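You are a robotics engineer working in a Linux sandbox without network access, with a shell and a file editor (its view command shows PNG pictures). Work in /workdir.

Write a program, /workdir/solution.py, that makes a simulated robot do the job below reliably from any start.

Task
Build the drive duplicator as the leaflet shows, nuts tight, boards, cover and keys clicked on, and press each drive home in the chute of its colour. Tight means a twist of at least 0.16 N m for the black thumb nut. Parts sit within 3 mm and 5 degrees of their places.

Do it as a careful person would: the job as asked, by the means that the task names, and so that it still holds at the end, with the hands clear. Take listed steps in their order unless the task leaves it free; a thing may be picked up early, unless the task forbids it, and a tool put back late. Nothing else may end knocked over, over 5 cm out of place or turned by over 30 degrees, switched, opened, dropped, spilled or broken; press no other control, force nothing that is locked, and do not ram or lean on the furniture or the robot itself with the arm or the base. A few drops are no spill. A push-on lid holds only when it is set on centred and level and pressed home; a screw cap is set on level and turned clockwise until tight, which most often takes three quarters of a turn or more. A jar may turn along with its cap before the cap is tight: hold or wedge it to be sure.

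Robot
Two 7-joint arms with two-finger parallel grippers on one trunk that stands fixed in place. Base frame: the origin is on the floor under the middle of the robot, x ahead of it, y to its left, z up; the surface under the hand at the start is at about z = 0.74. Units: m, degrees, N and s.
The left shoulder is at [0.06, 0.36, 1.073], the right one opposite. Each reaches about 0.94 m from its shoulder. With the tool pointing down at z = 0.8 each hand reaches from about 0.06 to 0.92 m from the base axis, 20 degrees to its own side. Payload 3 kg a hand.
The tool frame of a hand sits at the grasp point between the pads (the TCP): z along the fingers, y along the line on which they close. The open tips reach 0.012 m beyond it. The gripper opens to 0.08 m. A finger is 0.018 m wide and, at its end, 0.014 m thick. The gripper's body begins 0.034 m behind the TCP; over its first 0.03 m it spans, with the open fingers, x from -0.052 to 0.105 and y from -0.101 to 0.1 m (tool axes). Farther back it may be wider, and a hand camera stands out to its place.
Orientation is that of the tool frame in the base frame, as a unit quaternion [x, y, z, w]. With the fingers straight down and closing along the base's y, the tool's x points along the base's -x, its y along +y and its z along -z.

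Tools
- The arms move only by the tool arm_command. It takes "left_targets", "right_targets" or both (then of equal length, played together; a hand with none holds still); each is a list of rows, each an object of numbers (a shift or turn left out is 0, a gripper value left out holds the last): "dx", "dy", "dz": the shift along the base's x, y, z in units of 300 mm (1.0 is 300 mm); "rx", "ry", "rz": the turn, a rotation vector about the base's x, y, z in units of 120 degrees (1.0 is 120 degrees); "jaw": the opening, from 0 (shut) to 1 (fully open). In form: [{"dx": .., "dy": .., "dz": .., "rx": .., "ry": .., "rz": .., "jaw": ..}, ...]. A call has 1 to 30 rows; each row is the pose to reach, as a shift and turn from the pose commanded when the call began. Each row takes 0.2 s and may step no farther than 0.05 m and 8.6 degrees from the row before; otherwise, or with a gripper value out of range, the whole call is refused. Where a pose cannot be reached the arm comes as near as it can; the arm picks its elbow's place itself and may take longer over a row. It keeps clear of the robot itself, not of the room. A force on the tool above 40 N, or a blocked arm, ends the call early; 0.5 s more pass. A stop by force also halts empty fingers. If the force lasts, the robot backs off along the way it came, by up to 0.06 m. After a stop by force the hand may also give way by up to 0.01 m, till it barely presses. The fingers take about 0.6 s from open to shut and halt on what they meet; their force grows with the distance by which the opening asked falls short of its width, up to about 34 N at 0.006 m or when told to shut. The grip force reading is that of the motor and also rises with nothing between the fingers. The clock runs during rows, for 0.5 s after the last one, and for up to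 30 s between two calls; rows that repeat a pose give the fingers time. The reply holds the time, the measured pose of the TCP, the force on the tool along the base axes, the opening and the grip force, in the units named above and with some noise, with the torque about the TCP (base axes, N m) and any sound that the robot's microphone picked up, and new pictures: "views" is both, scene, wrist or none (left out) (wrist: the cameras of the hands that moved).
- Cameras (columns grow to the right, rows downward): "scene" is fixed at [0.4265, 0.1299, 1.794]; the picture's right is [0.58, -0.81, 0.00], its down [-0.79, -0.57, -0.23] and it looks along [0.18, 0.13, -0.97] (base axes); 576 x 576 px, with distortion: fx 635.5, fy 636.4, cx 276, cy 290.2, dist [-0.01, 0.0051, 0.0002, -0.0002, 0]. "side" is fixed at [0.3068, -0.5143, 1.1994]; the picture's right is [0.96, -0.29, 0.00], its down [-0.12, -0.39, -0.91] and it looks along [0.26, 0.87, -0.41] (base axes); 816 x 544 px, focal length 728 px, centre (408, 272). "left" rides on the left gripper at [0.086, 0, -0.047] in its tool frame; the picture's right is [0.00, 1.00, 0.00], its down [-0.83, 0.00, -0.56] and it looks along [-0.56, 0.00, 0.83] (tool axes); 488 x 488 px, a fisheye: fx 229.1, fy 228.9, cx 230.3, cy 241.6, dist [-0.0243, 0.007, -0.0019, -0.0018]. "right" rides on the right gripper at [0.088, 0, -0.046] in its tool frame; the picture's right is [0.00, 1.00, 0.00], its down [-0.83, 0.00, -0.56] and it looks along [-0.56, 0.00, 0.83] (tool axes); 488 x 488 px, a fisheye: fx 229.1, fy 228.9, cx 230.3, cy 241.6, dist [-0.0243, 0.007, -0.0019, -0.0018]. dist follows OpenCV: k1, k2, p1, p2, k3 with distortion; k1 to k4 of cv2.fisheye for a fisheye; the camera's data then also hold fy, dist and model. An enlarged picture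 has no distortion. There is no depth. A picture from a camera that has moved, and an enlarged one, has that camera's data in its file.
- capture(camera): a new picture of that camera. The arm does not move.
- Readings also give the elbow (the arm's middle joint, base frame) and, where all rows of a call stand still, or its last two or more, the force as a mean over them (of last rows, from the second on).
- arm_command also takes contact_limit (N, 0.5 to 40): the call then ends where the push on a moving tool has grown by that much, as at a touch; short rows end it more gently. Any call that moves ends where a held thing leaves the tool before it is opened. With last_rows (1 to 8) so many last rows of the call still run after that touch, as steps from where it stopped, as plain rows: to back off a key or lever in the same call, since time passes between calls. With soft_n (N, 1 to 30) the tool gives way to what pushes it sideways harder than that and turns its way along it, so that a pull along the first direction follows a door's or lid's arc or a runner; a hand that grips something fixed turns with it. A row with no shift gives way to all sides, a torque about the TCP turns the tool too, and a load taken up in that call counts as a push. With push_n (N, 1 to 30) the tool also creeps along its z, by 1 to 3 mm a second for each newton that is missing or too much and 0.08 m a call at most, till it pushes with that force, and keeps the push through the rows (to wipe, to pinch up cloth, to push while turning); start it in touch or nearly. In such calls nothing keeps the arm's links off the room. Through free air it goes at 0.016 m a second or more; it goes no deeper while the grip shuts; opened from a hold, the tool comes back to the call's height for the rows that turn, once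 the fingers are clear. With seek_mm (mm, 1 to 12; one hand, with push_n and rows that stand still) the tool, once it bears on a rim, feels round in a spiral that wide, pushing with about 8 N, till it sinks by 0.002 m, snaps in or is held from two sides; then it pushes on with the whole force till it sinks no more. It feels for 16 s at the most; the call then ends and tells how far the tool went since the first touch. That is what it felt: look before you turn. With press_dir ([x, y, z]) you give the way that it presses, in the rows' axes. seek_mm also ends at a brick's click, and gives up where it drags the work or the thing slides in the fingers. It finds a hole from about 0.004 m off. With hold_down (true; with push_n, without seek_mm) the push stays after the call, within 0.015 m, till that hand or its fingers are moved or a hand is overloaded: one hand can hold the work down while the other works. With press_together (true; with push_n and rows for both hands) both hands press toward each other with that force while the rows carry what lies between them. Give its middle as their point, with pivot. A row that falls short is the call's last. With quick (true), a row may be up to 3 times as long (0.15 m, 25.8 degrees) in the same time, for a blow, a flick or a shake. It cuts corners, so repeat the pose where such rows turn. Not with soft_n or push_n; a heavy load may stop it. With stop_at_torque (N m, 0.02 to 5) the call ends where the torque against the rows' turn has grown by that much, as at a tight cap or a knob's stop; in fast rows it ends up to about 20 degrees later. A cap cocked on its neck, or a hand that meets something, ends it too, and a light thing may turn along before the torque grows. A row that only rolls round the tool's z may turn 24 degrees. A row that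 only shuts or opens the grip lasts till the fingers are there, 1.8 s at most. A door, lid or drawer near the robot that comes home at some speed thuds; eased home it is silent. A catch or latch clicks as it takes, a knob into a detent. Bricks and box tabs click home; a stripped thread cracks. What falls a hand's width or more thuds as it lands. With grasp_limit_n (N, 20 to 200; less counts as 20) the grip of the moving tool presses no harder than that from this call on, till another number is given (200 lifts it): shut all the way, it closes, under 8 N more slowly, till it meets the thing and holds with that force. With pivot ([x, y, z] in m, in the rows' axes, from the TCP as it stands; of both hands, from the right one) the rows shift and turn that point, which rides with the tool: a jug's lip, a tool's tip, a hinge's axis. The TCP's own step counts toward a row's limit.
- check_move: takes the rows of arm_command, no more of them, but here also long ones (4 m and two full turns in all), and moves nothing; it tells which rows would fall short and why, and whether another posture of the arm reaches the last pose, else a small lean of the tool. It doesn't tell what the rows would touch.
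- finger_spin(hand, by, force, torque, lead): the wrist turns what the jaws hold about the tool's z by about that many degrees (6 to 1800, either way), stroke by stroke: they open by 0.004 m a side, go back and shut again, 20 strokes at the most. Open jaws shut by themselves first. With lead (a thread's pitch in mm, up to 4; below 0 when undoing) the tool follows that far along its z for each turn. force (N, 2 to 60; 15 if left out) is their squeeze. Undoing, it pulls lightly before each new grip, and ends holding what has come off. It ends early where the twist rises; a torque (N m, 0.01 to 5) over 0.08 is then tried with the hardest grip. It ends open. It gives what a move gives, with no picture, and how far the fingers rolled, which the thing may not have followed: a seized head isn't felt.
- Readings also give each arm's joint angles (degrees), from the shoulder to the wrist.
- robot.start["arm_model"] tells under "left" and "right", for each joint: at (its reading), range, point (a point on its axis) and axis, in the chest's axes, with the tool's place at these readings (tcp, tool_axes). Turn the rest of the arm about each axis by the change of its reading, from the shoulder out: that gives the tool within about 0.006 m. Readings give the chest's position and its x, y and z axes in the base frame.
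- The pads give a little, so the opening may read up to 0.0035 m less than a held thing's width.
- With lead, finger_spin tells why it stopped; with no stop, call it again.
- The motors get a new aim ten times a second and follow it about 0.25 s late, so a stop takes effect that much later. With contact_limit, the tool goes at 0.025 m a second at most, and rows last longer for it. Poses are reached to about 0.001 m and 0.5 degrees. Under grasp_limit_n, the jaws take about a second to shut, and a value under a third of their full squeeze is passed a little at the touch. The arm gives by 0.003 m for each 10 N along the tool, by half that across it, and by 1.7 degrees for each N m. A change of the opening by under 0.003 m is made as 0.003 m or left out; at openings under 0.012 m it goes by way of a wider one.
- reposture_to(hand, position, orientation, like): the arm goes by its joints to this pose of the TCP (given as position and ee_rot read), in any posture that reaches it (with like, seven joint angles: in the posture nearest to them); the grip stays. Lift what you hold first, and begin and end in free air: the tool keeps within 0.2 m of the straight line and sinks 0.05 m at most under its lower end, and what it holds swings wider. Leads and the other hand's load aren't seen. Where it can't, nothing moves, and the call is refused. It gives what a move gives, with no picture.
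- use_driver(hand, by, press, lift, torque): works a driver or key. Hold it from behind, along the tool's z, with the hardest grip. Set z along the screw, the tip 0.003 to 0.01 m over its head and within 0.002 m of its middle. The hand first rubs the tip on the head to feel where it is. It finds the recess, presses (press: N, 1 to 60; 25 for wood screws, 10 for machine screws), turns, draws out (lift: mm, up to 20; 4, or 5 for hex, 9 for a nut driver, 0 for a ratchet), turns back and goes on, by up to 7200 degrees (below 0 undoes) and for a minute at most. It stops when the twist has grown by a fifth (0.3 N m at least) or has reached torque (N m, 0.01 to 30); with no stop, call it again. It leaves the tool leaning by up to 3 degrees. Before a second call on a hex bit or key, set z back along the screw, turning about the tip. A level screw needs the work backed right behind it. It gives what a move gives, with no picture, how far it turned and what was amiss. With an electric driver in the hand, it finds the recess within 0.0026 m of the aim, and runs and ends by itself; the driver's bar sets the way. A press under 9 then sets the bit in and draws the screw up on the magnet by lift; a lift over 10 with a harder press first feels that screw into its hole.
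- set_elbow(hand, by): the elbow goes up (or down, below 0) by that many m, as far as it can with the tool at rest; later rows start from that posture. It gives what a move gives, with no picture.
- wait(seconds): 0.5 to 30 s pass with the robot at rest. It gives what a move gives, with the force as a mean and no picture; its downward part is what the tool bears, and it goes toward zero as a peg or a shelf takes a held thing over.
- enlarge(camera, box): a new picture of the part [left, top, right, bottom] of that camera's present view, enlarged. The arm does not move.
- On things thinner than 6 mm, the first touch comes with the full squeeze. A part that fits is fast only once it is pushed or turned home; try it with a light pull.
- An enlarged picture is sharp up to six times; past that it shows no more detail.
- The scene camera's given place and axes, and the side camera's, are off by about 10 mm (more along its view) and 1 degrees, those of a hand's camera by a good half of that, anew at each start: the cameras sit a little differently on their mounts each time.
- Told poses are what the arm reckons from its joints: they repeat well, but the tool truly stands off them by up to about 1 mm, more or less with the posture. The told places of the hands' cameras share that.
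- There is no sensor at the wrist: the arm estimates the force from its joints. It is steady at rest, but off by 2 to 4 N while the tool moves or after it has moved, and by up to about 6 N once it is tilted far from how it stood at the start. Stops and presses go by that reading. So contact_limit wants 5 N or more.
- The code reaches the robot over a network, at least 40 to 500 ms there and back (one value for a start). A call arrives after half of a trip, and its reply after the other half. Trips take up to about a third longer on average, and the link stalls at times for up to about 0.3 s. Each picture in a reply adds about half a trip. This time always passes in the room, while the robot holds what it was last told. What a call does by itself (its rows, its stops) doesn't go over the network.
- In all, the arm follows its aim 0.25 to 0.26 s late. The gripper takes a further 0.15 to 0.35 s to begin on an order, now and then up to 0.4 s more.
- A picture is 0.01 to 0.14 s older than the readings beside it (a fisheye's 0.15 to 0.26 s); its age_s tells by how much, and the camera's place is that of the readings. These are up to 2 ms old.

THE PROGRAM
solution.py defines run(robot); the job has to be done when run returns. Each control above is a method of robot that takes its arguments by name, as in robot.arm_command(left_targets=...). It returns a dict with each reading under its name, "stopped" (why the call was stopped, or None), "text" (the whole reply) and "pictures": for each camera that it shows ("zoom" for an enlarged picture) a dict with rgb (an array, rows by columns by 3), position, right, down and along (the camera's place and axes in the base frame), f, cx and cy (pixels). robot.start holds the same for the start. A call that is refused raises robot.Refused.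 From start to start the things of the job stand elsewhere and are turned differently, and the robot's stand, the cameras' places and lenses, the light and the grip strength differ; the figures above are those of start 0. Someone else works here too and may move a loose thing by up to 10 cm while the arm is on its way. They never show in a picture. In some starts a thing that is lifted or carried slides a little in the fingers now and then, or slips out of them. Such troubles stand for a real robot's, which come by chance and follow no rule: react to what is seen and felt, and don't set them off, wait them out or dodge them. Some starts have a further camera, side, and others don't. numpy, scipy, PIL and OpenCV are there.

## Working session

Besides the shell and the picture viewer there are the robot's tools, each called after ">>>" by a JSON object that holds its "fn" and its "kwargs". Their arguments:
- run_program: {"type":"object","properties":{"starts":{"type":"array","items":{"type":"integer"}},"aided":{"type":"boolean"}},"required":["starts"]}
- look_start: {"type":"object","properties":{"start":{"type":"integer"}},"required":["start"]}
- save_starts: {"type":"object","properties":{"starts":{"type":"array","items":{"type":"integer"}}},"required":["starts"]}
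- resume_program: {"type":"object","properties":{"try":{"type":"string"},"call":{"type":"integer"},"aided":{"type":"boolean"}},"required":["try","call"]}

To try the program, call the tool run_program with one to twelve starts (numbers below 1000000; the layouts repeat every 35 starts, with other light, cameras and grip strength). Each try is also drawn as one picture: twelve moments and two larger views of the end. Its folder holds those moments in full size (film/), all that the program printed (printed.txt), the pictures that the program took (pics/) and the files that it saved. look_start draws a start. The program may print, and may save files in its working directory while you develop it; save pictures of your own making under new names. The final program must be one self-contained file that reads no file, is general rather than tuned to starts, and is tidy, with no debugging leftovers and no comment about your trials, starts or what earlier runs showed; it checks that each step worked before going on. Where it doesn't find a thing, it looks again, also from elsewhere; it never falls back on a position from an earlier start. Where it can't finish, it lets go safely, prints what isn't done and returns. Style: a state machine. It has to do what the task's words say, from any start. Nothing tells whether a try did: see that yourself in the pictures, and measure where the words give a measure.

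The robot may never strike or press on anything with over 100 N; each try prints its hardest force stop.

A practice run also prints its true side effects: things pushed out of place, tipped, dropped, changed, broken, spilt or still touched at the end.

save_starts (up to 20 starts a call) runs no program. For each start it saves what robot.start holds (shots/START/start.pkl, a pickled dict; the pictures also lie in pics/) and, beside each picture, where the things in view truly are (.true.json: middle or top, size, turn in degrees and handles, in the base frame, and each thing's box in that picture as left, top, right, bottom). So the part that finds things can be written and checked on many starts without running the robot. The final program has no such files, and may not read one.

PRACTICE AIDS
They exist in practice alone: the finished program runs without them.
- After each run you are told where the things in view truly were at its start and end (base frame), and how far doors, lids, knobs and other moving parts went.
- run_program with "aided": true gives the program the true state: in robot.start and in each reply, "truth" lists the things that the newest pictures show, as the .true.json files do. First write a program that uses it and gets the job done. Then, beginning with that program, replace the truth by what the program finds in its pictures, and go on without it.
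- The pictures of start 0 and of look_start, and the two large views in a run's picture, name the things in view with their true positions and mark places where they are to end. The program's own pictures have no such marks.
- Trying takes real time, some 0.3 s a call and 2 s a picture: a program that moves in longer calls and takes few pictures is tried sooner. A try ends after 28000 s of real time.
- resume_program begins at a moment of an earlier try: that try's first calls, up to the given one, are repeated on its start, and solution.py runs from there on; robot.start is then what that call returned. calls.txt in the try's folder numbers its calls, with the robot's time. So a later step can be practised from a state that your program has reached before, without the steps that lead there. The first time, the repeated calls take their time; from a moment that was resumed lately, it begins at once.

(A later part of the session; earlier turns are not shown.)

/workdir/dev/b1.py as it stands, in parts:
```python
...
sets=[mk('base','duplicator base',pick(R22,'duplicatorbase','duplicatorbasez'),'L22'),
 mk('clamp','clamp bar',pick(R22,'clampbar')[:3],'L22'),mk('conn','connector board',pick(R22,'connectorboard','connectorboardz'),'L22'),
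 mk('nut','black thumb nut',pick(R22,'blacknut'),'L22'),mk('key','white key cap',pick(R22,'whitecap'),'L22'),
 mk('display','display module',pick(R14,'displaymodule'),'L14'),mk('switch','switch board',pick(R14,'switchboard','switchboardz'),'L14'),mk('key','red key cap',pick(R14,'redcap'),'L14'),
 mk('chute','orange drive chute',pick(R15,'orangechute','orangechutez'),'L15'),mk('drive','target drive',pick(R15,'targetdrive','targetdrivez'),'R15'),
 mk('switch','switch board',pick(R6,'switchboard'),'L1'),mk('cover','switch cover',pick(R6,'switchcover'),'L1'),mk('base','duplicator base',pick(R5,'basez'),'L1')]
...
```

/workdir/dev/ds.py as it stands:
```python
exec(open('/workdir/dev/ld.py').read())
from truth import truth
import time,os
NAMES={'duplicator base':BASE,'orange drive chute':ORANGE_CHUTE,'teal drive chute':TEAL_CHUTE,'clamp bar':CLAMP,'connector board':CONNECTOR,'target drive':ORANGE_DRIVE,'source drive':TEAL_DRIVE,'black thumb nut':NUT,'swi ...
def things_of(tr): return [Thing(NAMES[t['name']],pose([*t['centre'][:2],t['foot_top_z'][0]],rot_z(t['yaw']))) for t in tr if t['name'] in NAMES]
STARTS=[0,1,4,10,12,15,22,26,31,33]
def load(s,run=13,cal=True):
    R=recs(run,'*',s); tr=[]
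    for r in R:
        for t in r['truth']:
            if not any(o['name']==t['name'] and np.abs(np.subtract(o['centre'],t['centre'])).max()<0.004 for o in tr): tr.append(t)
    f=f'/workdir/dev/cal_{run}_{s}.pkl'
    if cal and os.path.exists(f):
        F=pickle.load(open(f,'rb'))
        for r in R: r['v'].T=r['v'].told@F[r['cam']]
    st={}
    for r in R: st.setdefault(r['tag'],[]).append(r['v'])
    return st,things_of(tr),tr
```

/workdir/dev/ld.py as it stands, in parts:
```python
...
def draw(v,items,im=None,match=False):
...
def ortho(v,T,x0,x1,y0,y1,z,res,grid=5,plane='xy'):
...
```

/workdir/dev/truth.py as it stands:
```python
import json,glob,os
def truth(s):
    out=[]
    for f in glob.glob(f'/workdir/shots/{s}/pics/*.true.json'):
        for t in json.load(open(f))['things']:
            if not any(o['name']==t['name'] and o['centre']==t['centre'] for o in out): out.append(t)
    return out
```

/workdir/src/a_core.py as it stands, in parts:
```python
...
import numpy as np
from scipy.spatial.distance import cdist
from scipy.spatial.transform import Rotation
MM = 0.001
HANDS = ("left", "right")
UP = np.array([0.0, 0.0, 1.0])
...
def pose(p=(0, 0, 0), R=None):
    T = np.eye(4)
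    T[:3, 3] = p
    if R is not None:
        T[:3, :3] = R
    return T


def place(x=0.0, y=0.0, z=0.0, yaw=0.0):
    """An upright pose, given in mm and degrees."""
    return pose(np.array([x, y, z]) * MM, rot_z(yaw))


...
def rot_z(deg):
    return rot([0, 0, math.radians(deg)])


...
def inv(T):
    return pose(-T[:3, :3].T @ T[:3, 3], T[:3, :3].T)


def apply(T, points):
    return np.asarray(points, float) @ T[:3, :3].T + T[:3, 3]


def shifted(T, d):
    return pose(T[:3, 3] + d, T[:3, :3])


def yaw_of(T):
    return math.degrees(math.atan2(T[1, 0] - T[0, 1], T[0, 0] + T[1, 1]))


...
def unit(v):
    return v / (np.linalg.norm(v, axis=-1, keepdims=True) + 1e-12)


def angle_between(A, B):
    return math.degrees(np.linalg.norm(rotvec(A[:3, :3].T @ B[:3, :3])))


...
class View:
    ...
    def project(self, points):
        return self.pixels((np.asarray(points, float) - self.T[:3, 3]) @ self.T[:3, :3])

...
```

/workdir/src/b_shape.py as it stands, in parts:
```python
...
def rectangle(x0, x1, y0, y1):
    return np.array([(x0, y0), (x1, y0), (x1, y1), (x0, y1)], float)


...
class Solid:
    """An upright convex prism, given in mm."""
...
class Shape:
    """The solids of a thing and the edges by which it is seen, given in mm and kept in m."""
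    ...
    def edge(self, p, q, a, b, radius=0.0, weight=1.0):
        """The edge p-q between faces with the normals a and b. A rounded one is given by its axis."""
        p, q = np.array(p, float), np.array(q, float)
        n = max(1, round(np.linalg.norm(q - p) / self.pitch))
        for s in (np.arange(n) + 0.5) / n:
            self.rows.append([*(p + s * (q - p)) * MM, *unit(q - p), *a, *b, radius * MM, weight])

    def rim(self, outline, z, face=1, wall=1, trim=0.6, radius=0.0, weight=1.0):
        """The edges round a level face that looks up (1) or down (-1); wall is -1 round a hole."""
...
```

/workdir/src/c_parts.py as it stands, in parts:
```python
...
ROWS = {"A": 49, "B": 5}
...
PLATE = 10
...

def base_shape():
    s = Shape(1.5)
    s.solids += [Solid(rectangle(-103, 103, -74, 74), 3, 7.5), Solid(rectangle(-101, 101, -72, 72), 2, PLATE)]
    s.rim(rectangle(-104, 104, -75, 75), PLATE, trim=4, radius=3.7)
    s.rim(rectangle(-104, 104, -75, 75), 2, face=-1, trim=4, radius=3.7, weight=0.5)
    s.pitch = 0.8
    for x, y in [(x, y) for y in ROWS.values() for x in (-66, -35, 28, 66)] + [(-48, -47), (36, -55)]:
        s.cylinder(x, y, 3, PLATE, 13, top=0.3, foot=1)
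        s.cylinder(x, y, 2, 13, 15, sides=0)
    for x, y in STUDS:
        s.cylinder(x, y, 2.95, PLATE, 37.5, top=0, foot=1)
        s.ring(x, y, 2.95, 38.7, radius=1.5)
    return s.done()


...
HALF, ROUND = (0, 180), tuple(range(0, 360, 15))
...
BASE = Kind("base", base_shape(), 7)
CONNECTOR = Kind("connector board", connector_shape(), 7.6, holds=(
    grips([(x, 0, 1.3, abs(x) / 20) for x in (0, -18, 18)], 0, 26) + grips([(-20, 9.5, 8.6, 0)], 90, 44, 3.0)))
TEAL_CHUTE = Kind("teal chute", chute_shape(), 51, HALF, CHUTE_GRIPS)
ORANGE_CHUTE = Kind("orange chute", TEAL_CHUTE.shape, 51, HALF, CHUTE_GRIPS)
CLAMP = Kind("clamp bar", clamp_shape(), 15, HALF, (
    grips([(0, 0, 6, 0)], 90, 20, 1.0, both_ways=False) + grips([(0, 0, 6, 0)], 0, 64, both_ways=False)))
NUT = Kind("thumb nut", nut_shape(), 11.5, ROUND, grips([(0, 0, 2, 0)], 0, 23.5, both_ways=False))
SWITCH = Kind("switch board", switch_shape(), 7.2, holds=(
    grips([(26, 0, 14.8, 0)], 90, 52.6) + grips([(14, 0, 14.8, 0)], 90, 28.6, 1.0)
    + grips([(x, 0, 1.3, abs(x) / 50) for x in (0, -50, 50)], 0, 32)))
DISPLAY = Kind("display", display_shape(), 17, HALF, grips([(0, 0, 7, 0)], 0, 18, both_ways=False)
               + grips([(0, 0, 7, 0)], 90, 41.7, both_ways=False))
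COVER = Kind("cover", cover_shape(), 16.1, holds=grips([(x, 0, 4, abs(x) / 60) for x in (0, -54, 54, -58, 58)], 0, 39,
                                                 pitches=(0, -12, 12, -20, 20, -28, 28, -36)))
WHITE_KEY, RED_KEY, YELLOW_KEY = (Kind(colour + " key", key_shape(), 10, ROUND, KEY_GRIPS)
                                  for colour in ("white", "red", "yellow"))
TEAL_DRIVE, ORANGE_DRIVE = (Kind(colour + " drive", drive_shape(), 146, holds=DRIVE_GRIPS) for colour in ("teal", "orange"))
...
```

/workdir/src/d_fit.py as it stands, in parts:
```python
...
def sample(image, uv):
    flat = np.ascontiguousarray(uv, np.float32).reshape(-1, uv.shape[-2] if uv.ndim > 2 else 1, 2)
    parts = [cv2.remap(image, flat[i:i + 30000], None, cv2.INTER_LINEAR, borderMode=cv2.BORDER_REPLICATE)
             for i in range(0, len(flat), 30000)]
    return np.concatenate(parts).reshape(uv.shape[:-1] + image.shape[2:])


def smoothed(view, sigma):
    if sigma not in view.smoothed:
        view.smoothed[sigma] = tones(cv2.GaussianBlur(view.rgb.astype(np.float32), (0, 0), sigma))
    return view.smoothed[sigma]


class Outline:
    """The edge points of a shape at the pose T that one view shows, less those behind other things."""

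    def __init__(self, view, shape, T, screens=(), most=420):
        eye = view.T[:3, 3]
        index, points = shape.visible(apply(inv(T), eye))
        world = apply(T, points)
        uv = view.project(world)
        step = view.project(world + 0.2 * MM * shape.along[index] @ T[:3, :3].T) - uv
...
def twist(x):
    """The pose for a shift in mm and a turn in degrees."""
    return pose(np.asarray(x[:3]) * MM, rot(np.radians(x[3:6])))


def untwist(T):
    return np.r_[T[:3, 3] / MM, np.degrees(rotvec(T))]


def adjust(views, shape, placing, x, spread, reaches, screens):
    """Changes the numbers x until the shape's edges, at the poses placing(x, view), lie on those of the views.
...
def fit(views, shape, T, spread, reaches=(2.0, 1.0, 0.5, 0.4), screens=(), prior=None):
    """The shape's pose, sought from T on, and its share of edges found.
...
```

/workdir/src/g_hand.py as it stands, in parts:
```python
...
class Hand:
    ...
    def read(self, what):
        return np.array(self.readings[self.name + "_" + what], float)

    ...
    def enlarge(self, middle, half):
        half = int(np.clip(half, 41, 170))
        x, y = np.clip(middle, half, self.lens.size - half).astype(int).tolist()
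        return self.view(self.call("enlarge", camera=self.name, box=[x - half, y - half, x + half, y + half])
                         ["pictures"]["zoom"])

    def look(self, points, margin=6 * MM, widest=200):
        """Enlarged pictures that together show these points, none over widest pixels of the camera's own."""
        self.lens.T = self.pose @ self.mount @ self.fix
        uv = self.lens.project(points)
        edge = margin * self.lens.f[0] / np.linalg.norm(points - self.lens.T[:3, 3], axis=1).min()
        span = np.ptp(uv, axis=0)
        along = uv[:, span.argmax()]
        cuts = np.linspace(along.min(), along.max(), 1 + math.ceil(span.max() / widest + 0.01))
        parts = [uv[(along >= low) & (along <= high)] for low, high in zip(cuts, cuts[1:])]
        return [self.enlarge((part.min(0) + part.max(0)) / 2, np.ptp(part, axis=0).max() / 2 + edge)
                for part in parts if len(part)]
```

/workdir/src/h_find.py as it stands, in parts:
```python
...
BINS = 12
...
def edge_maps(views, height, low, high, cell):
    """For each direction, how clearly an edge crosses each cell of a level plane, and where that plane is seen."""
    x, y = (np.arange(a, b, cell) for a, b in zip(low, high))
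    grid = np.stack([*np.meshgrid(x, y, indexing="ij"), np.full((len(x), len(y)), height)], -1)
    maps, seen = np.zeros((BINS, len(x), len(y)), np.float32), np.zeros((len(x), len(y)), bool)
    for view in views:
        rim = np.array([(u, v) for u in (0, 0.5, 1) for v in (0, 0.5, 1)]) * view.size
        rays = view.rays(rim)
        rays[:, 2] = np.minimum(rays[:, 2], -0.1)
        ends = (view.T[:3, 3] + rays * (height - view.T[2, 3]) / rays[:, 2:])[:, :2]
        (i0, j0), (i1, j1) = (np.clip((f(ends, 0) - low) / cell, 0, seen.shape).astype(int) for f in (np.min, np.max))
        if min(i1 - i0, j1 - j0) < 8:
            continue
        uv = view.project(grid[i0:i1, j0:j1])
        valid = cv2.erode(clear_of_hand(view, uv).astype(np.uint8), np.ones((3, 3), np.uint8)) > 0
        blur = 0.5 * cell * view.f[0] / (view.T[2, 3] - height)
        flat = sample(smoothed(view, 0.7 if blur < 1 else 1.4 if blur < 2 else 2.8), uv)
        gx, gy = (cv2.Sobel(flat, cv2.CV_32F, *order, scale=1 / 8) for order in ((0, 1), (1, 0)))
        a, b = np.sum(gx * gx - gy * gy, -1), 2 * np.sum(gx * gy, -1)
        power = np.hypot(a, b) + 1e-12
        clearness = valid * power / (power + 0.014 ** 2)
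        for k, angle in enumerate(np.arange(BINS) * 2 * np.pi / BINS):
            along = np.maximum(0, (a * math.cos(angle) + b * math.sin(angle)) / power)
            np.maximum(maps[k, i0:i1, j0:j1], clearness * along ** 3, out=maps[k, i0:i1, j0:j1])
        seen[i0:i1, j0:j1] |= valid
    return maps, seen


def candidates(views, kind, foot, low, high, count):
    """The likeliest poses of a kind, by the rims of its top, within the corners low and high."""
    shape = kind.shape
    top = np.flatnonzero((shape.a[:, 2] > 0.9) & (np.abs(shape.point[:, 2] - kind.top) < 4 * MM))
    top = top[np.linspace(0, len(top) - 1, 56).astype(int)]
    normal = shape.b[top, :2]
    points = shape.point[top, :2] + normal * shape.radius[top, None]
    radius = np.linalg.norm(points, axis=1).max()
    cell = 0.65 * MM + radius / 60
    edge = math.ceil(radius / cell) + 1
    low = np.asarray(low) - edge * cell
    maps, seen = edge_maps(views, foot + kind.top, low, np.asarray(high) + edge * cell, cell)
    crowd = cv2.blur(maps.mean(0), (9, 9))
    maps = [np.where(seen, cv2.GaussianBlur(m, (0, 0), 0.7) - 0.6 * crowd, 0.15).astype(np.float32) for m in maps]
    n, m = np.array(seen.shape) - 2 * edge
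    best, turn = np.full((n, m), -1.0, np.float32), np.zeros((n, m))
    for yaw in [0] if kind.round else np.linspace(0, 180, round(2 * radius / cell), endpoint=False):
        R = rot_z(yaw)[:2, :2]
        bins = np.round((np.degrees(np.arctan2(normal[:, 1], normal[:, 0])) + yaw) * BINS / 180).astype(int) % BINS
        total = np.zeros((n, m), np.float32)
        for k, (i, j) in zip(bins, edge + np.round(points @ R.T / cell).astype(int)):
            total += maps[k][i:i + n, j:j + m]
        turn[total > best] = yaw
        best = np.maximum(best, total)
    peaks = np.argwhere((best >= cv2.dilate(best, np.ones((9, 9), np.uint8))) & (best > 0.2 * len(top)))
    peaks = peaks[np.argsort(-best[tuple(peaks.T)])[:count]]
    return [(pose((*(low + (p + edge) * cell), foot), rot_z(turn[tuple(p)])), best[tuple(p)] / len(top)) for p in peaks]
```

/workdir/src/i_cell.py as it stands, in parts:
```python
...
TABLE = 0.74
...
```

```bash
cd /workdir && cat >> src/h_find.py <<'EOF'


def calibrate(views, guess):
    """From pictures of the base: how the camera truly sits on its mount, the base's pose and the share of edges found."""
    spread = np.array([30, 30, 0.5, 0.1, 0.1, 10, 8, 8, 8, 0.8, 0.8, 0.8])
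    corners, seen = BASE.shape.corners, []
    for view in views:
        view.T = view.told
        for T, _ in candidates([view], BASE, TABLE, guess[:2, 3] - 0.04, guess[:2, 3] + 0.04, 1):
            seen.append((view, view.project(apply(T @ place(yaw=180 * (angle_between(T, guess) > 90)), corners))))

    def placing(x, view, yaw=0):
        return view.told @ inv(view.told @ twist(x[6:])) @ guess @ twist(x[:6]) @ place(yaw=yaw)

    def misses(x):
        return np.concatenate([x / spread] + [(view.project(apply(placing(x, view), corners)) - uv).ravel() / 8
                                              for view, uv in seen])

    rough = least_squares(misses, np.zeros(12), loss="soft_l1", diff_step=1e-3, x_scale=spread).x
    fits = [(*adjust(views, BASE.shape, functools.partial(placing, yaw=yaw), rough, spread,
                     (5, 3, 2, 1.5, 1, 0.7, 0.5), ()), yaw) for yaw in HALF]
    x, support, yaw = max(fits, key=lambda found: found[1])
    return twist(x[6:]), guess @ twist(x[:6]) @ place(yaw=yaw), support
EOF
sed -i 's/^from scipy.spatial.distance import cdist/from scipy.optimize import least_squares\nfrom scipy.spatial.distance import cdist/' src/a_core.py
sed -i 's/ - 0.6 \* crowd, 0.15)/ - crowd, 0.15)/' src/h_find.py
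cat > dev/t3.py <<'EOF'
exec(open('/workdir/dev/ds.py').read())
for s in STARTS:
    st,th,tr=load(s,cal=False); B=[t for t in th if t.kind is BASE][0].T; F={}
    for h in HANDS:
        t0=time.time(); vs=st['orbit'+h[0]]
        fix,T,sp=calibrate(vs,B@place(8,-9,0,183)); F[h]=fix
        for v in vs: v.T=v.told@fix
        per=np.array([untwist(inv(T)@fit([v],BASE.shape,T,(3,3,3,1,1,1),(1,0.5))[0]) for v in vs])
        print(s,h[0],'%.1fs %.2f'%(time.time()-t0,sp),np.round(untwist(fix),2),'base',np.round(untwist(inv(B)@T),2),'sd',np.round(per.std(0),2))
    pickle.dump(F,open(f'/workdir/dev/cal_13_{s}.pkl','wb'))
EOF
python3 dev/t3.py
```

```text
0 l 1.0s 0.83 [-4.78 -0.84  4.5   0.02  0.18  0.02] base [-0.88 -0.55  0.17 -0.07 -0.01  0.13] sd [0.06 0.11 0.23 0.09 0.08 0.03]
0 r 0.5s 0.84 [ 2.93  9.63  3.74 -0.19 -0.03 -0.15] base [ 0.33  0.12  0.   -0.   -0.01 -0.01] sd [0.06 0.05 0.04 0.04 0.04 0.01]
1 l 1.0s 0.76 [-3.5   0.96  4.27 -0.01 -0.03 -0.06] base [ 1.49 -1.01  0.24 -0.11 -0.13  0.16] sd [0.12 0.07 0.19 0.12 0.05 0.03]
1 r 1.0s 0.82 [3.17 5.09 0.38 0.34 0.22 0.71] base [-0.51  0.44  0.03 -0.07 -0.07 -0.3 ] sd [0.08 0.11 0.1  0.11 0.09 0.02]
4 l 1.0s 0.64 [ 0.3   5.55  1.26  0.19  0.32 -0.22] base [-0.34  1.43 -0.21 -0.1   0.01  0.13] sd [0.13 0.15 0.19 0.07 0.15 0.04]
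4 r 1.0s 0.69 [ 1.86 -3.24  0.83  0.22 -0.02 -0.09] base [-0.64 -0.2  -0.36 -0.08 -0.   -0.16] sd [0.19 0.09 0.22 0.06 0.19 0.04]
10 l 1.0s 0.67 [-2.7  -0.68 -1.47 -0.06  0.18  0.22] base [ 0.43 -0.03  0.09 -0.03 -0.04  0.22] sd [0.13 0.12 0.18 0.14 0.18 0.05]
10 r 1.0s 0.69 [ 1.73 -4.8  -3.29 -0.04  0.39  0.29] base [-1.56  0.13 -0.08  0.01 -0.04 -0.06] sd [0.12 0.14 0.33 0.21 0.15 0.03]
12 l 1.0s 0.70 [-0.33 -1.34  1.25 -0.01  0.17  1.08] base [-1.1  -0.27  0.14 -0.06  0.02 -1.05] sd [0.16 0.16 0.16 0.15 0.09 0.04]
12 r 1.0s 0.74 [-1.24  1.74  2.72 -0.36  0.35 -0.09] base [ 1.28  1.16 -0.26 -0.11 -0.01 -0.11] sd [0.07 0.16 0.32 0.12 0.13 0.03]
15 l 0.9s 0.63 [ 0.87 -1.01 -0.73  0.16 -0.12  0.08] base [ 1.27 -0.22  0.15 -0.05 -0.   -1.12] sd [0.07 0.06 0.27 0.16 0.28 0.05]
15 r 1.0s 0.54 [-5.16 -5.93 -5.86  0.42  0.47  0.49] base [-0.71  0.4  -0.38 -0.03 -0.05 -0.47] sd [0.13 0.28 0.43 0.25 0.27 0.06]
22 l 0.9s 0.60 [-0.85  1.12 -3.57 -0.08  0.16 -0.08] base [-0.13  0.42 -0.73  0.06 -0.02  0.36] sd [0.11 0.2  0.36 0.08 0.21 0.05]
22 r 1.0s 0.46 [-0.43 -2.98 -7.33  0.71 -0.    0.98] base [ 2.2  -3.23 -0.19  0.01 -0.04 -0.21] sd [0.19 0.29 0.59 0.26 0.21 0.11]
26 l 1.0s 0.75 [-0.92  1.72  6.76  0.12 -0.06  0.02] base [ 0.58 -0.96  0.19 -0.05 -0.08  0.21] sd [0.12 0.08 0.19 0.1  0.1  0.03]
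26 r 1.0s 0.75 [-2.73 -0.13 -0.41  0.29  0.28 -0.74] base [ 0.75  0.84  0.26  0.02 -0.15  0.69] sd [0.1  0.13 0.27 0.09 0.12 0.03]
31 l 1.0s 0.62 [-1.12  0.96  3.99 -0.58  0.48 -0.38] base [ 0.92 -1.18  0.23 -0.03 -0.03  0.35] sd [0.07 0.3  0.53 0.2  0.2  0.04]
31 r 0.9s 0.63 [ 4.14 -1.74  1.46  0.13 -0.87  1.08] base [-0.46  0.23 -0.95 -0.01  0.04 -1.19] sd [0.16 0.12 0.33 0.19 0.3  0.06]
33 l 0.9s 0.82 [ 5.21 -0.71 -6.05  0.71 -0.4   0.84] base [-0.52  1.09  0.25 -0.08 -0.01 -0.64] sd [0.09 0.13 0.23 0.11 0.07 0.04]
33 r 0.5s 0.81 [-1.31  1.46  3.22  0.14  0.36  0.2 ] base [ 0.07 -0.95 -0.   -0.01 -0.01  0.57] sd [0.05 0.04 0.04 0.13 0.01 0.01]
```

```bash
cd /workdir && cat > dev/t4.py <<'EOF'
exec(open('/workdir/dev/ds.py').read())
s=22
st,th,tr=load(s,cal=False); B=[t for t in th if t.kind is BASE][0].T
vs=st['orbitr']
fix,T,sp=calibrate(vs,B@place(8,-9,0,183))
for v in vs: v.T=v.told@fix
cv2.imwrite('v/a.png',np.hstack([draw(v,[(BASE.shape,T)]) for v in vs[::2]]))
EOF
python3 dev/t4.py
```

```text
(no output)
```

View /workdir/v/a.png

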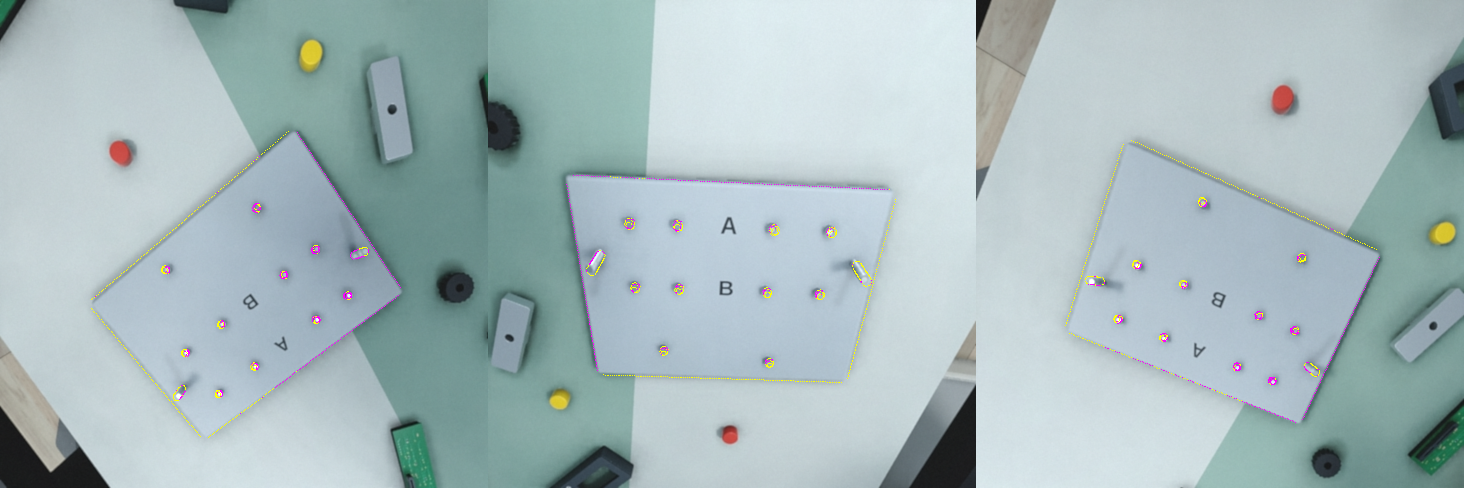

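```bash
cd /workdir && cat dev/b3.py; sed -n 1,30p dev/b1.py | cut -c1-220; sed -n 1,25p dev/bundle.py | cut -c1-200
```

```text
__name__='x'
exec(open('/workdir/dev/b1.py').read())
E,DIMS,X=pickle.load(open('/workdir/dev/B4.pkl','rb'))
for s,(x,e) in zip(sets,X):
    s.x,s.e=x,e
    for j,st in enumerate(s.st):
        for v in st: v.T=v.told@twist(E[s.cam])@twist(s.e[j])
for f in ('ld','bundle','models'): exec(open(f'/workdir/dev/{f}.py').read())
def pick(R,*tags): return [r for r in R if r['tag'] in tags]
R22,R14,R15,R6,R5=recs(8,start=22),recs(8,start=14),recs(8,start=15),recs(6),recs(5)[10:]
def mk(m,name,R,cam): return Set(m,near(R[0],name),group(R),cam)
sets=[mk('base','duplicator base',pick(R22,'duplicatorbase','duplicatorbasez'),'L22'),
 mk('clamp','clamp bar',pick(R22,'clampbar')[:3],'L22'),mk('conn','connector board',pick(R22,'connectorboard','connectorboardz'),'L22'),
 mk('nut','black thumb nut',pick(R22,'blacknut'),'L22'),mk('key','white key cap',pick(R22,'whitecap'),'L22'),
 mk('display','display module',pick(R14,'displaymodule'),'L14'),mk('switch','switch board',pick(R14,'switchboard','switchboardz'),'L14'),mk('key','red key cap',pick(R14,'redcap'),'L14'),
 mk('chute','orange drive chute',pick(R15,'orangechute','orangechutez'),'L15'),mk('drive','target drive',pick(R15,'targetdrive','targetdrivez'),'R15'),
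 mk('switch','switch board',pick(R6,'switchboard'),'L1'),mk('cover','switch cover',pick(R6,'switchcover'),'L1'),mk('base','duplicator base',pick(R5,'basez'),'L1')]
E={c:np.zeros(6) for c in {s.cam for s in sets}}; E['L1']=np.array([-4.27,1.18,4.3,.02,.15,-.13])
if __name__=='__main__':
    bundle(MODELS,DIMS,sets,E,[12,10,8,6,5,4,3,2,1.5],free={})
    pickle.dump(E,open('/workdir/dev/E8.pkl','wb'))
    ims=[]
    for s in sets[:12]:
        v=s.st[1][0];ims.append(draw(v,[(MODELS[s.model](DIMS[s.model]),s.pose())]))
    mont(ims,4,'/workdir/v/a.png')
# joint adjustment of model dimensions, hand-eye corrections, object poses and per-station robot errors
import scipy.sparse as sp, scipy.sparse.linalg as spl
class Set:
    def __init__(s,model,T,stations,cam,screens=(),spread=(5,5,0.3,0.05,0.05,5)):
        s.model,s.T,s.st,s.cam,s.screens,s.spread=model,T,stations,cam,screens,np.array(spread,float)
        s.x=np.zeros(6); s.e=[np.zeros(6) for _ in stations]
    def pose(s): return s.T@twist(s.x)
def bundle(models,dims,sets,E,reaches,free=None,sig=1.5,freeE=True,verbose=True):
    """models: name->fn(dims[name]); dims: name->dict; E: cam->6-vector (modified in place)"""
    d0={m:dict(dims[m]) for m in dims}
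    for reach in reaches:
        col={};n=0;prior=[];val=[]
        def add(k,sg,v):
            nonlocal n; col[k]=n; n+=len(sg); prior.extend(sg); val.extend(v)
        used=sorted({s.model for s in sets})
        keys={m:[k for k in dims[m] if (free is None or (m in free and (free[m] is True or k in free[m])))] for m in used}
        for m in used: add(m,[sig]*len(keys[m]),[dims[m][k]-d0[m][k] for k in keys[m]])
        for c in sorted({s.cam for s in sets}): add(c,[6,6,6,.6,.6,.6] if freeE else [1e-3]*6,E[c] if freeE else np.zeros(6))
        for i,s in enumerate(sets):
            add(('T',i),s.spread,s.x)
            for j in range(len(s.st)): add(('e',i,j),[.4,.4,.4,.08,.08,.08],s.e[j])
        shapes={m:models[m](dims[m]) for m in used}
        alt={}
        for m in used:
            for k in keys[m]:
```

```bash
cd /workdir && cat > dev/t5.py <<'EOF'
exec(open('/workdir/dev/b3.py').read())
s=sets[0]; T=s.pose(); acc=0;n=0
for st in s.st:
    v=st[0]
    im=ortho(v,T,-10,10,-5,59,10,0.1,0).astype(np.float32); acc=acc+im/im.mean()*150;n+=1
im=(acc/n).clip(0,255).astype(np.uint8)
A,B=im[:200],im[-200:]
o=cv2.resize(np.hstack([A,B]),None,fx=3,fy=3,interpolation=cv2.INTER_CUBIC)
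for k in range(2):
  for x in range(-8,9,2):
    for y in range(-8,9,2):
        cv2.drawMarker(o,(k*600+300+30*x+1,300-30*y+1),(255,0,255) if x and y else (0,255,0),cv2.MARKER_CROSS,5)
cv2.imwrite('v/a.png',o)
for L in (A,B):
    g=L.mean(2); th=(np.percentile(g,3)+np.median(g))/2
    cs,_=cv2.findContours((g<th).astype(np.uint8),cv2.RETR_LIST,cv2.CHAIN_APPROX_NONE)
    for c in cs: print([(round(x/10-10,1),round(10-y/10,1)) for x,y in cv2.approxPolyDP(c,2.5,True)[:,0].tolist()])
EOF
python3 dev/t5.py
```

```text
[(-0.2, 3.1), (0.5, 2.7), (1.5, 0.0), (0.9, -1.1), (-1.0, -1.1), (-1.6, -0.5)]
[(-1.1, 5.1), (-4.7, -4.0), (-4.8, -5.0), (-3.4, -5.1), (-2.6, -3.4), (-1.7, -2.5), (1.7, -2.5), (2.4, -3.1), (3.3, -5.1), (4.5, -5.1), (4.7, -4.4), (1.2, 5.0), (0.6, 5.3)]
[(-2.6, -1.0), (-2.0, -0.4), (1.9, -0.6), (2.8, -1.6), (2.7, -3.0), (1.3, -3.9), (-2.1, -3.9), (-2.7, -3.0)]
[(-2.6, 3.4), (-1.6, 4.1), (1.1, 4.0), (2.1, 3.2), (2.3, 2.4), (2.0, 1.6), (1.2, 1.0), (-2.0, 0.9), (-2.7, 1.8)]
[(-4.2, 5.1), (-4.5, 4.3), (-4.4, -4.9), (-4.0, -5.2), (1.3, -5.2), (3.6, -4.5), (4.7, -2.7), (4.4, -1.1), (2.9, 0.3), (4.1, 2.5), (3.6, 4.2), (1.6, 5.2)]
```

View /workdir/v/a.png

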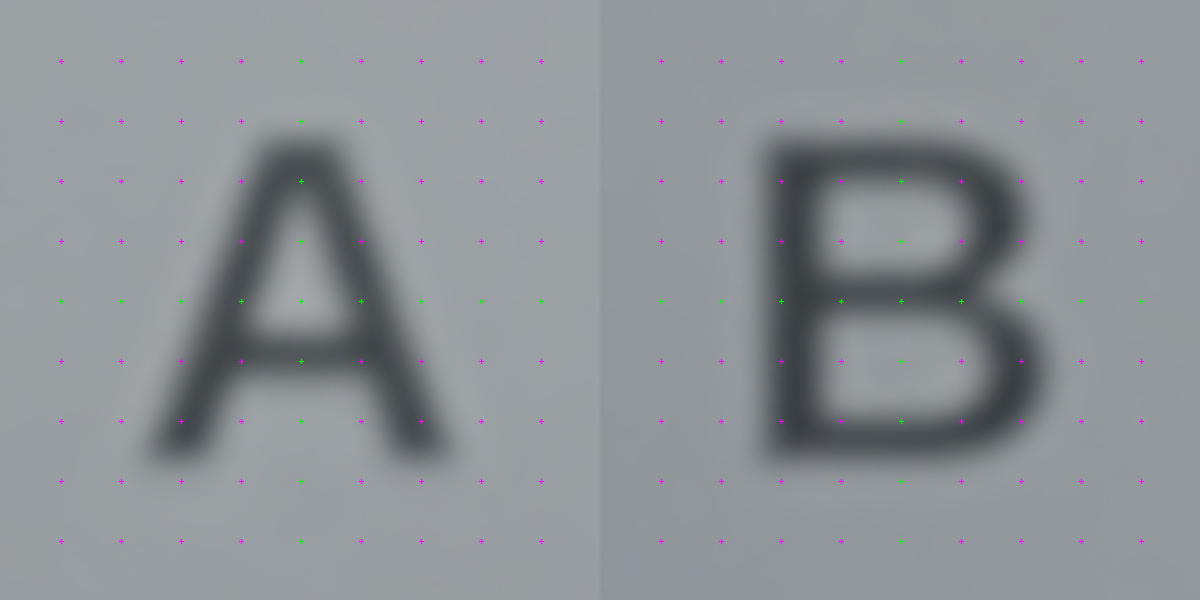

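```bash
cd /workdir && python3 - <<'EOF'
p='src/c_parts.py'; s=open(p).read()
a=s.index("def base_shape"); b=s.index("    for x, y in [(x, y) for y in ROWS")
s=s[:a]+'''def base_shape():
    s = Shape(3.0)
    s.solids += [Solid(rectangle(-103, 103, -74, 74), 3, 7.5), Solid(rectangle(-101, 101, -72, 72), 2, PLATE)]
    s.rim(rectangle(-104, 104, -75, 75), PLATE, trim=4, radius=3.7, weight=0.5)
    s.rim(rectangle(-104, 104, -75, 75), 2, face=-1, trim=4, radius=3.7, weight=0.2)
    s.pitch = 0.8
    for row, strokes in LETTERS.items():
        for stroke in strokes:
            for (x0, y0), (x1, y1) in zip(stroke, stroke[1:]):
                s.edge((x0, y0 + ROWS[row], PLATE), (x1, y1 + ROWS[row], PLATE), UP, UP, weight=2)
'''+s[b:]
s=s.replace('''STUDS =''','''LETTERS = {"A": ([(-4.7, -4.4), (-1.25, 4.7)], [(1.25, 4.7), (4.7, -4.4)], [(-1.7, -2.5), (1.7, -2.5)]),
           "B": ([(-4.45, -4.6), (-4.45, 4.6)], [(-3.8, 5.25), (1.2, 5.25), (3.4, 4.4), (4.1, 2.5)],
                 [(-3.8, -5.25), (1.3, -5.25), (3.6, -4.5), (4.7, -2.4)])}
STUDS =''')
open(p,'w').write(s)
p='src/h_find.py'; s=open(p).read()
s=s.replace("(shape.a[:, 2] > 0.9) & (np","(shape.a[:, 2] - shape.b[:, 2] > 0.9) & (np")
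open(p,'w').write(s)
p='src/g_hand.py'; s=open(p).read()
a=s.index("        span = np.ptp(uv")
s=s[:a]+'''        span = np.ptp(uv, axis=0) + 1
        tile = ((uv - uv.min(0)) / span * np.ceil(span / widest)).astype(int) @ [1, 100]
        return [self.enlarge((part.min(0) + part.max(0)) / 2, np.ptp(part, axis=0).max() / 2 + edge)
                for part in (uv[tile == number] for number in np.unique(tile)) if len(part) > len(uv) / 30]
'''
open(p,'w').write(s)
EOF
python3 dev/t3.py | cut -c1-150 | grep -E "^(15|22|31|12|1) "
cat > dev/t6.py <<'EOF'
exec(open('/workdir/dev/ds.py').read())
KINDS=[CONNECTOR,TEAL_CHUTE,ORANGE_CHUTE,CLAMP,NUT,SWITCH,DISPLAY,COVER,WHITE_KEY,RED_KEY,YELLOW_KEY,TEAL_DRIVE,ORANGE_DRIVE]
tab={k:[] for k in KINDS}
for s in STARTS:
    st,th,tr=load(s); t0=time.time(); cache={}
    for kind in KINDS:
        key=(len(kind.shape.point),kind.top)
        if key not in cache: cache[key]=[candidates(st[k][1:5]+st[k][6:],kind,0.744 if 'drive' in kind.name else 0.74,(0.28,-0.32),(1.0,0.66),60) for k in ('overl0','overl1','overr0','overr1')]
        for t in th:
            if t.kind is kind:
                r=[]
                for c in cache[key]:
                    hit=[(i,sc) for i,(T,sc) in enumerate(c) if np.linalg.norm(T[:2,3]-t.T[:2,3])<0.005]
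                    if hit: r.append(hit[0])
                tab[kind].append('%d/%.0f'%(min(r)[0],100*min(r)[1]) if r else 'MISS%d'%s)
    print(s,'%.1f'%(time.time()-t0),end='; ')
for k in KINDS: print(k.name,' '.join(tab[k]))
EOF
python3 dev/t6.py
```

```text
1 l 0.9s 0.72 [-3.18  0.79  4.28 -0.05 -0.07 -0.1 ] base [ 1.39 -0.94  0.27 -0.07 -0.08  0.2 ] sd [0.08 0.07 0.19 0.11 0.08 0.04]
1 r 0.9s 0.78 [3.15 5.03 0.66 0.34 0.23 0.71] base [-0.61  0.54 -0.1  -0.04 -0.05 -0.29] sd [0.07 0.08 0.12 0.1  0.09 0.04]
12 l 1.0s 0.72 [ 0.16 -1.22  1.36  0.02  0.1   1.03] base [-1.09 -0.26  0.07 -0.03  0.01 -1.03] sd [0.15 0.13 0.17 0.18 0.12 0.02]
12 r 1.0s 0.75 [-1.13  1.86  2.9  -0.33  0.38 -0.26] base [ 1.32  1.19 -0.31 -0.06 -0.01  0.09] sd [0.07 0.12 0.25 0.12 0.12 0.03]
15 l 1.0s 0.73 [ 0.   -1.03 -0.25  0.18  0.04  0.1 ] base [ 1.23 -0.21  0.09 -0.03  0.02 -1.05] sd [0.08 0.09 0.1  0.16 0.18 0.04]
15 r 1.0s 0.46 [ 0.36 -7.53 -5.56  0.17 -0.31 -0.03] base [-0.38 -0.74 -0.2   0.   -0.    0.87] sd [0.12 0.37 0.36 0.24 0.11 0.3 ]
22 l 0.9s 0.70 [ 0.09  1.38 -3.42 -0.02 -0.07  0.13] base [-0.17  0.41 -0.72  0.02 -0.02  0.11] sd [0.08 0.2  0.23 0.14 0.16 0.05]
22 r 0.9s 0.48 [ 0.45 -7.69 -8.64 -0.01  0.02  0.44] base [ 2.01 -3.54 -0.12 -0.01 -0.02  0.44] sd [0.32 0.47 1.09 0.48 0.41 0.1 ]
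31 l 0.9s 0.73 [-1.6   1.28  4.56 -0.5   0.55 -0.35] base [ 0.89 -1.1   0.09 -0.02  0.01  0.38] sd [0.12 0.19 0.38 0.18 0.11 0.03]
31 r 1.0s 0.74 [ 3.4  -1.49  1.78  0.19 -0.71  0.98] base [-0.48  0.28 -1.06 -0.    0.03 -1.02] sd [0.15 0.13 0.27 0.19 0.16 0.04]
0 19.1; 1 19.5; 4 19.7; 10 18.8; 12 18.8; 15 18.1; 22 19.1; 26 20.5; 31 18.4; 33 20.1; connector board 2/62 0/65 0/65 1/64 1/62 0/60 0/63 0/61 3/55 0/62 2/60 0/63 0/64 0/63 1/60 0/59 1/57 0/62 0/65 3/60
teal chute 1/65 0/69 1/65 1/64 1/63 0/67 0/67 0/66 1/69 0/69
orange chute 0/67 0/69 0/68 0/69 0/68 1/63 1/61 1/64 0/70 0/71
clamp bar 1/68 0/69 0/72 0/70 0/63 1/64 1/67 0/69 0/72 0/59 0/63 0/67 0/71 1/71 0/71 0/53 0/73 1/72 0/69 0/70
thumb nut 0/64 0/58 0/58 0/64 1/57 0/50 0/51 0/60 0/65 1/58 0/59 0/64 0/63 0/61 0/59 0/49 0/64 0/62 0/59 0/60
switch board 3/56 0/61 0/67 0/58 0/58 0/61 0/66 0/56 0/59 0/63
display 0/65 0/61 0/59 0/64 0/61 0/57 0/65 0/61 0/50 0/66
cover 0/56 0/46 1/47 0/62 0/57 3/45 0/53 1/46 0/46 1/44
white key 0/70 0/70 0/68 0/68 0/68 0/68 0/69 0/67 0/67 0/64
red key 1/68 0/62 0/54 0/60 1/57 2/47 1/46 0/66 1/64 0/68
yellow key 
teal drive 1/66 0/68 0/67 1/66 0/67 4/59 0/64 1/65 1/66 1/66
orange drive 0/70 1/63 0/67 0/66 1/67 0/60 1/64 0/69 0/69 0/69
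```

```bash
cd /workdir && python3 - <<'EOF'
p='src/d_fit.py'; s=open(p).read()
s=s.replace('''class Outline:''','''def directions(image, faint):
    """The direction of the edge in each pixel, as cosine and sine of twice its angle, short where it is faint."""
    gx, gy = (cv2.Sobel(image, cv2.CV_32F, *order, scale=1 / 8) for order in ((1, 0), (0, 1)))
    a, b = np.sum(gx * gx - gy * gy, -1), 2 * np.sum(gx * gy, -1)
    return np.stack([a, b], -1) / (np.hypot(a, b) + faint ** 2)[..., None]


class Outline:''')
s+='''

def lattice(axes, reach, step):
    """Shifts of up to reach mm along two axes."""
    n = np.arange(-round(reach / step), round(reach / step) + 1) * step * MM
    return np.stack(np.meshgrid(n, n), -1).reshape(-1, 2) @ np.asarray(axes, float)


def sweep(views, shape, poses, shifts, screens=(), count=3):
    """Tries each pose at each shift, and gives the few at which the pictures' edges run most like the shape's."""
    found = []
    for T in poses:
        score, total = np.zeros(len(shifts)), 1e-6
        for view in views:
            o = Outline(view, shape, T, screens, 200)
            if len(o.index) < 8:
                continue
            sigma = 0.7 if o.scale < 2 else 1.4 if o.scale < 5 else 2.8
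            if ("directions", sigma) not in view.smoothed:
                view.smoothed["directions", sigma] = directions(smoothed(view, sigma), 0.03 / sigma)
            world = apply(T, o.points)
            slope = np.stack([view.project(world + 2 * MM * e) - o.uv for e in np.eye(3)], 1) / (2 * MM)
            edges = sample(view.smoothed["directions", sigma], o.uv[:, None] + shifts @ slope)
            x, y = o.normal.T
            score += np.einsum("nkc,nc->k", edges, np.stack([x * x - y * y, 2 * x * y], 1) * o.weight[:, None])
            total += o.weight.sum()
        found.append((score.max() / total, shifted(T, shifts[score.argmax()])))
    return [T for _, T in sorted(found, key=lambda f: -f[0])[:count]]


def best_fit(views, shape, poses, spread, reaches=(1.5, 1.0, 0.5, 0.4), screens=()):
    return max((fit(views, shape, T, spread, reaches, screens) for T in poses), key=lambda found: found[1])
'''
open(p,'w').write(s)
p='src/h_find.py'; s=open(p).read()
a=s.index("        gx, gy = (cv2.Sobel(flat"); b=s.index("        seen[i0:i1, j0:j1] |= valid")
s=s[:a]+'''        edges = directions(flat, 0.014) * valid[..., None]
        clearness = np.sum(edges ** 2, -1) + 1e-9
        for k, angle in enumerate(np.arange(BINS) * 2 * np.pi / BINS):
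            along = np.maximum(0, edges @ np.float32([-math.cos(angle), math.sin(angle)]))
            np.maximum(maps[k, i0:i1, j0:j1], along * along * along / clearness, out=maps[k, i0:i1, j0:j1])
'''+s[b:]
a=s.index("def calibrate")
s=s[:a]+'''def calibrate(sets, guess):
    """From sets of pictures of the base: the error of the camera's mount, the base's pose and its share of edges."""
    spread = np.array([30, 30, 0.5, 0.1, 0.1, 10, 8, 8, 8, 0.8, 0.8, 0.8])
    seen = []
    for views in sets:
        for view in views:
            view.T = view.told
        for T, _ in candidates(views, BASE, TABLE, guess[:2, 3] - 0.04, guess[:2, 3] + 0.04, 1):
            sight = unit(T[:3, 3] - views[0].T[:3, 3])
            poses = [shifted(T @ place(yaw=half + yaw), depth * MM * sight)
                     for half in HALF for yaw in (-1, 0, 1) for depth in range(-15, 16, 5)]
            poses = sweep(views, BASE.shape, poses, lattice(np.eye(3)[:2], 5, 1))
            seen.append((views[0], *best_fit(views, BASE.shape, poses, (3, 3, 4, 1, 1, 1))))
    if len(seen) < 3:
        return np.eye(4), guess, 0.0
    frame = max(seen, key=lambda found: found[2])[1]
    frame = pose((*frame[:2, 3], TABLE), rot_z(yaw_of(frame)))

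    def placing(x, view):
        return view.told @ inv(view.told @ twist(x[6:])) @ frame @ twist(x[:6])

    def misses(x):
        return np.concatenate([0.3 * x / spread] + [untwist(inv(T) @ placing(x, view)) * (2, 2, 1, 1, 1, 4) * support
                                                    for view, T, support in seen])

    rough = least_squares(lambda x: misses(x - 1), np.ones(12), loss="soft_l1", diff_step=1e-3).x - 1
    x, support = adjust(sum(sets, []), BASE.shape, placing, rough, spread, (1.5, 1, 0.7, 0.5, 0.4), ())
    return twist(x[6:]), frame @ twist(x[:6]), support
'''
open(p,'w').write(s)
EOF
sed -i 's/calibrate(vs,/calibrate([[v] for v in vs],/' dev/t3.py;  python3 dev/t3.py | cut -c1-150
```

```text
0 l 2.6s 0.79 [-4.69 -1.    4.51 -0.    0.17 -0.  ] base [-0.89 -0.51  0.12 -0.03  0.01  0.15] sd [0.06 0.1  0.24 0.07 0.07 0.03]
0 r 1.3s 0.79 [ 3.08  9.44  3.71 -0.24 -0.08 -0.1 ] base [ 0.27  0.12  0.   -0.   -0.01 -0.08] sd [0.07 0.05 0.04 0.04 0.06 0.02]
1 l 2.5s 0.72 [-3.18  0.78  4.28 -0.06 -0.07 -0.1 ] base [ 1.39 -0.94  0.26 -0.07 -0.08  0.19] sd [0.08 0.07 0.19 0.11 0.08 0.04]
1 r 2.5s 0.78 [3.15 5.03 0.66 0.34 0.23 0.72] base [-0.61  0.54 -0.1  -0.04 -0.05 -0.29] sd [0.07 0.08 0.12 0.1  0.09 0.04]
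4 l 2.5s 0.69 [ 0.36  5.48  1.38  0.2   0.3  -0.19] base [-0.37  1.51 -0.2  -0.06  0.    0.12] sd [0.1  0.16 0.21 0.09 0.14 0.02]
4 r 2.4s 0.75 [ 2.16 -2.89  0.9   0.28 -0.09 -0.05] base [-0.71 -0.15 -0.21 -0.04  0.01 -0.21] sd [0.17 0.11 0.21 0.07 0.15 0.03]
10 l 2.4s 0.71 [-2.59 -0.45 -1.28 -0.01  0.17  0.2 ] base [ 0.37 -0.02  0.11 -0.02 -0.03  0.24] sd [0.08 0.1  0.23 0.15 0.16 0.04]
10 r 2.3s 0.72 [ 1.71 -4.69 -3.02 -0.01  0.42  0.22] base [-1.62  0.19 -0.2   0.02 -0.01  0.08] sd [0.09 0.13 0.14 0.17 0.1  0.07]
12 l 2.3s 0.72 [ 0.17 -1.22  1.36  0.02  0.09  1.04] base [-1.09 -0.26  0.07 -0.03  0.01 -1.04] sd [0.15 0.13 0.16 0.18 0.12 0.02]
12 r 2.3s 0.75 [-1.12  1.86  2.9  -0.33  0.37 -0.25] base [ 1.32  1.19 -0.31 -0.06 -0.01  0.08] sd [0.07 0.12 0.25 0.12 0.12 0.03]
15 l 2.4s 0.73 [ 0.01 -1.04 -0.25  0.18  0.03  0.11] base [ 1.23 -0.21  0.09 -0.03  0.02 -1.06] sd [0.08 0.09 0.1  0.16 0.18 0.04]
15 r 2.4s 0.70 [-2.13 -5.91 -6.9   0.37  0.07  0.06] base [-0.19  0.81 -0.64 -0.05 -0.01 -0.11] sd [0.17 0.11 0.14 0.15 0.17 0.07]
22 l 2.5s 0.70 [ 0.1   1.38 -3.42 -0.02 -0.07  0.14] base [-0.17  0.41 -0.73  0.02 -0.02  0.1 ] sd [0.08 0.2  0.23 0.14 0.16 0.05]
22 r 2.6s 0.70 [ 2.52  0.83 -9.71  1.19 -0.52  1.05] base [ 1.04 -2.27 -0.65  0.01 -0.02 -0.43] sd [0.14 0.05 0.34 0.15 0.08 0.02]
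26 l 2.5s 0.71 [-0.71  1.5   6.75  0.08 -0.09  0.01] base [ 0.53 -0.91  0.18 -0.03 -0.05  0.21] sd [0.08 0.1  0.17 0.07 0.09 0.04]
26 r 2.6s 0.72 [-2.23  0.16 -0.06  0.37  0.19 -0.71] base [ 0.61  0.95  0.   -0.01 -0.09  0.66] sd [0.1  0.14 0.23 0.1  0.09 0.04]
31 l 2.6s 0.73 [-1.6   1.29  4.57 -0.5   0.55 -0.34] base [ 0.89 -1.1   0.1  -0.02  0.01  0.37] sd [0.12 0.19 0.39 0.18 0.11 0.03]
31 r 2.6s 0.74 [ 3.41 -1.5   1.78  0.19 -0.72  0.99] base [-0.48  0.28 -1.06 -0.    0.03 -1.03] sd [0.15 0.13 0.27 0.19 0.16 0.04]
33 l 2.6s 0.78 [ 5.   -0.8  -5.92  0.71 -0.33  0.69] base [-0.56  1.14  0.23 -0.05 -0.01 -0.48] sd [0.09 0.13 0.28 0.09 0.09 0.03]
33 r 1.3s 0.77 [-1.32  1.58  3.28  0.16  0.35  0.2 ] base [-0.07 -0.95  0.   -0.01 -0.01  0.56] sd [0.05 0.05 0.06 0.17 0.01 0.01]
```

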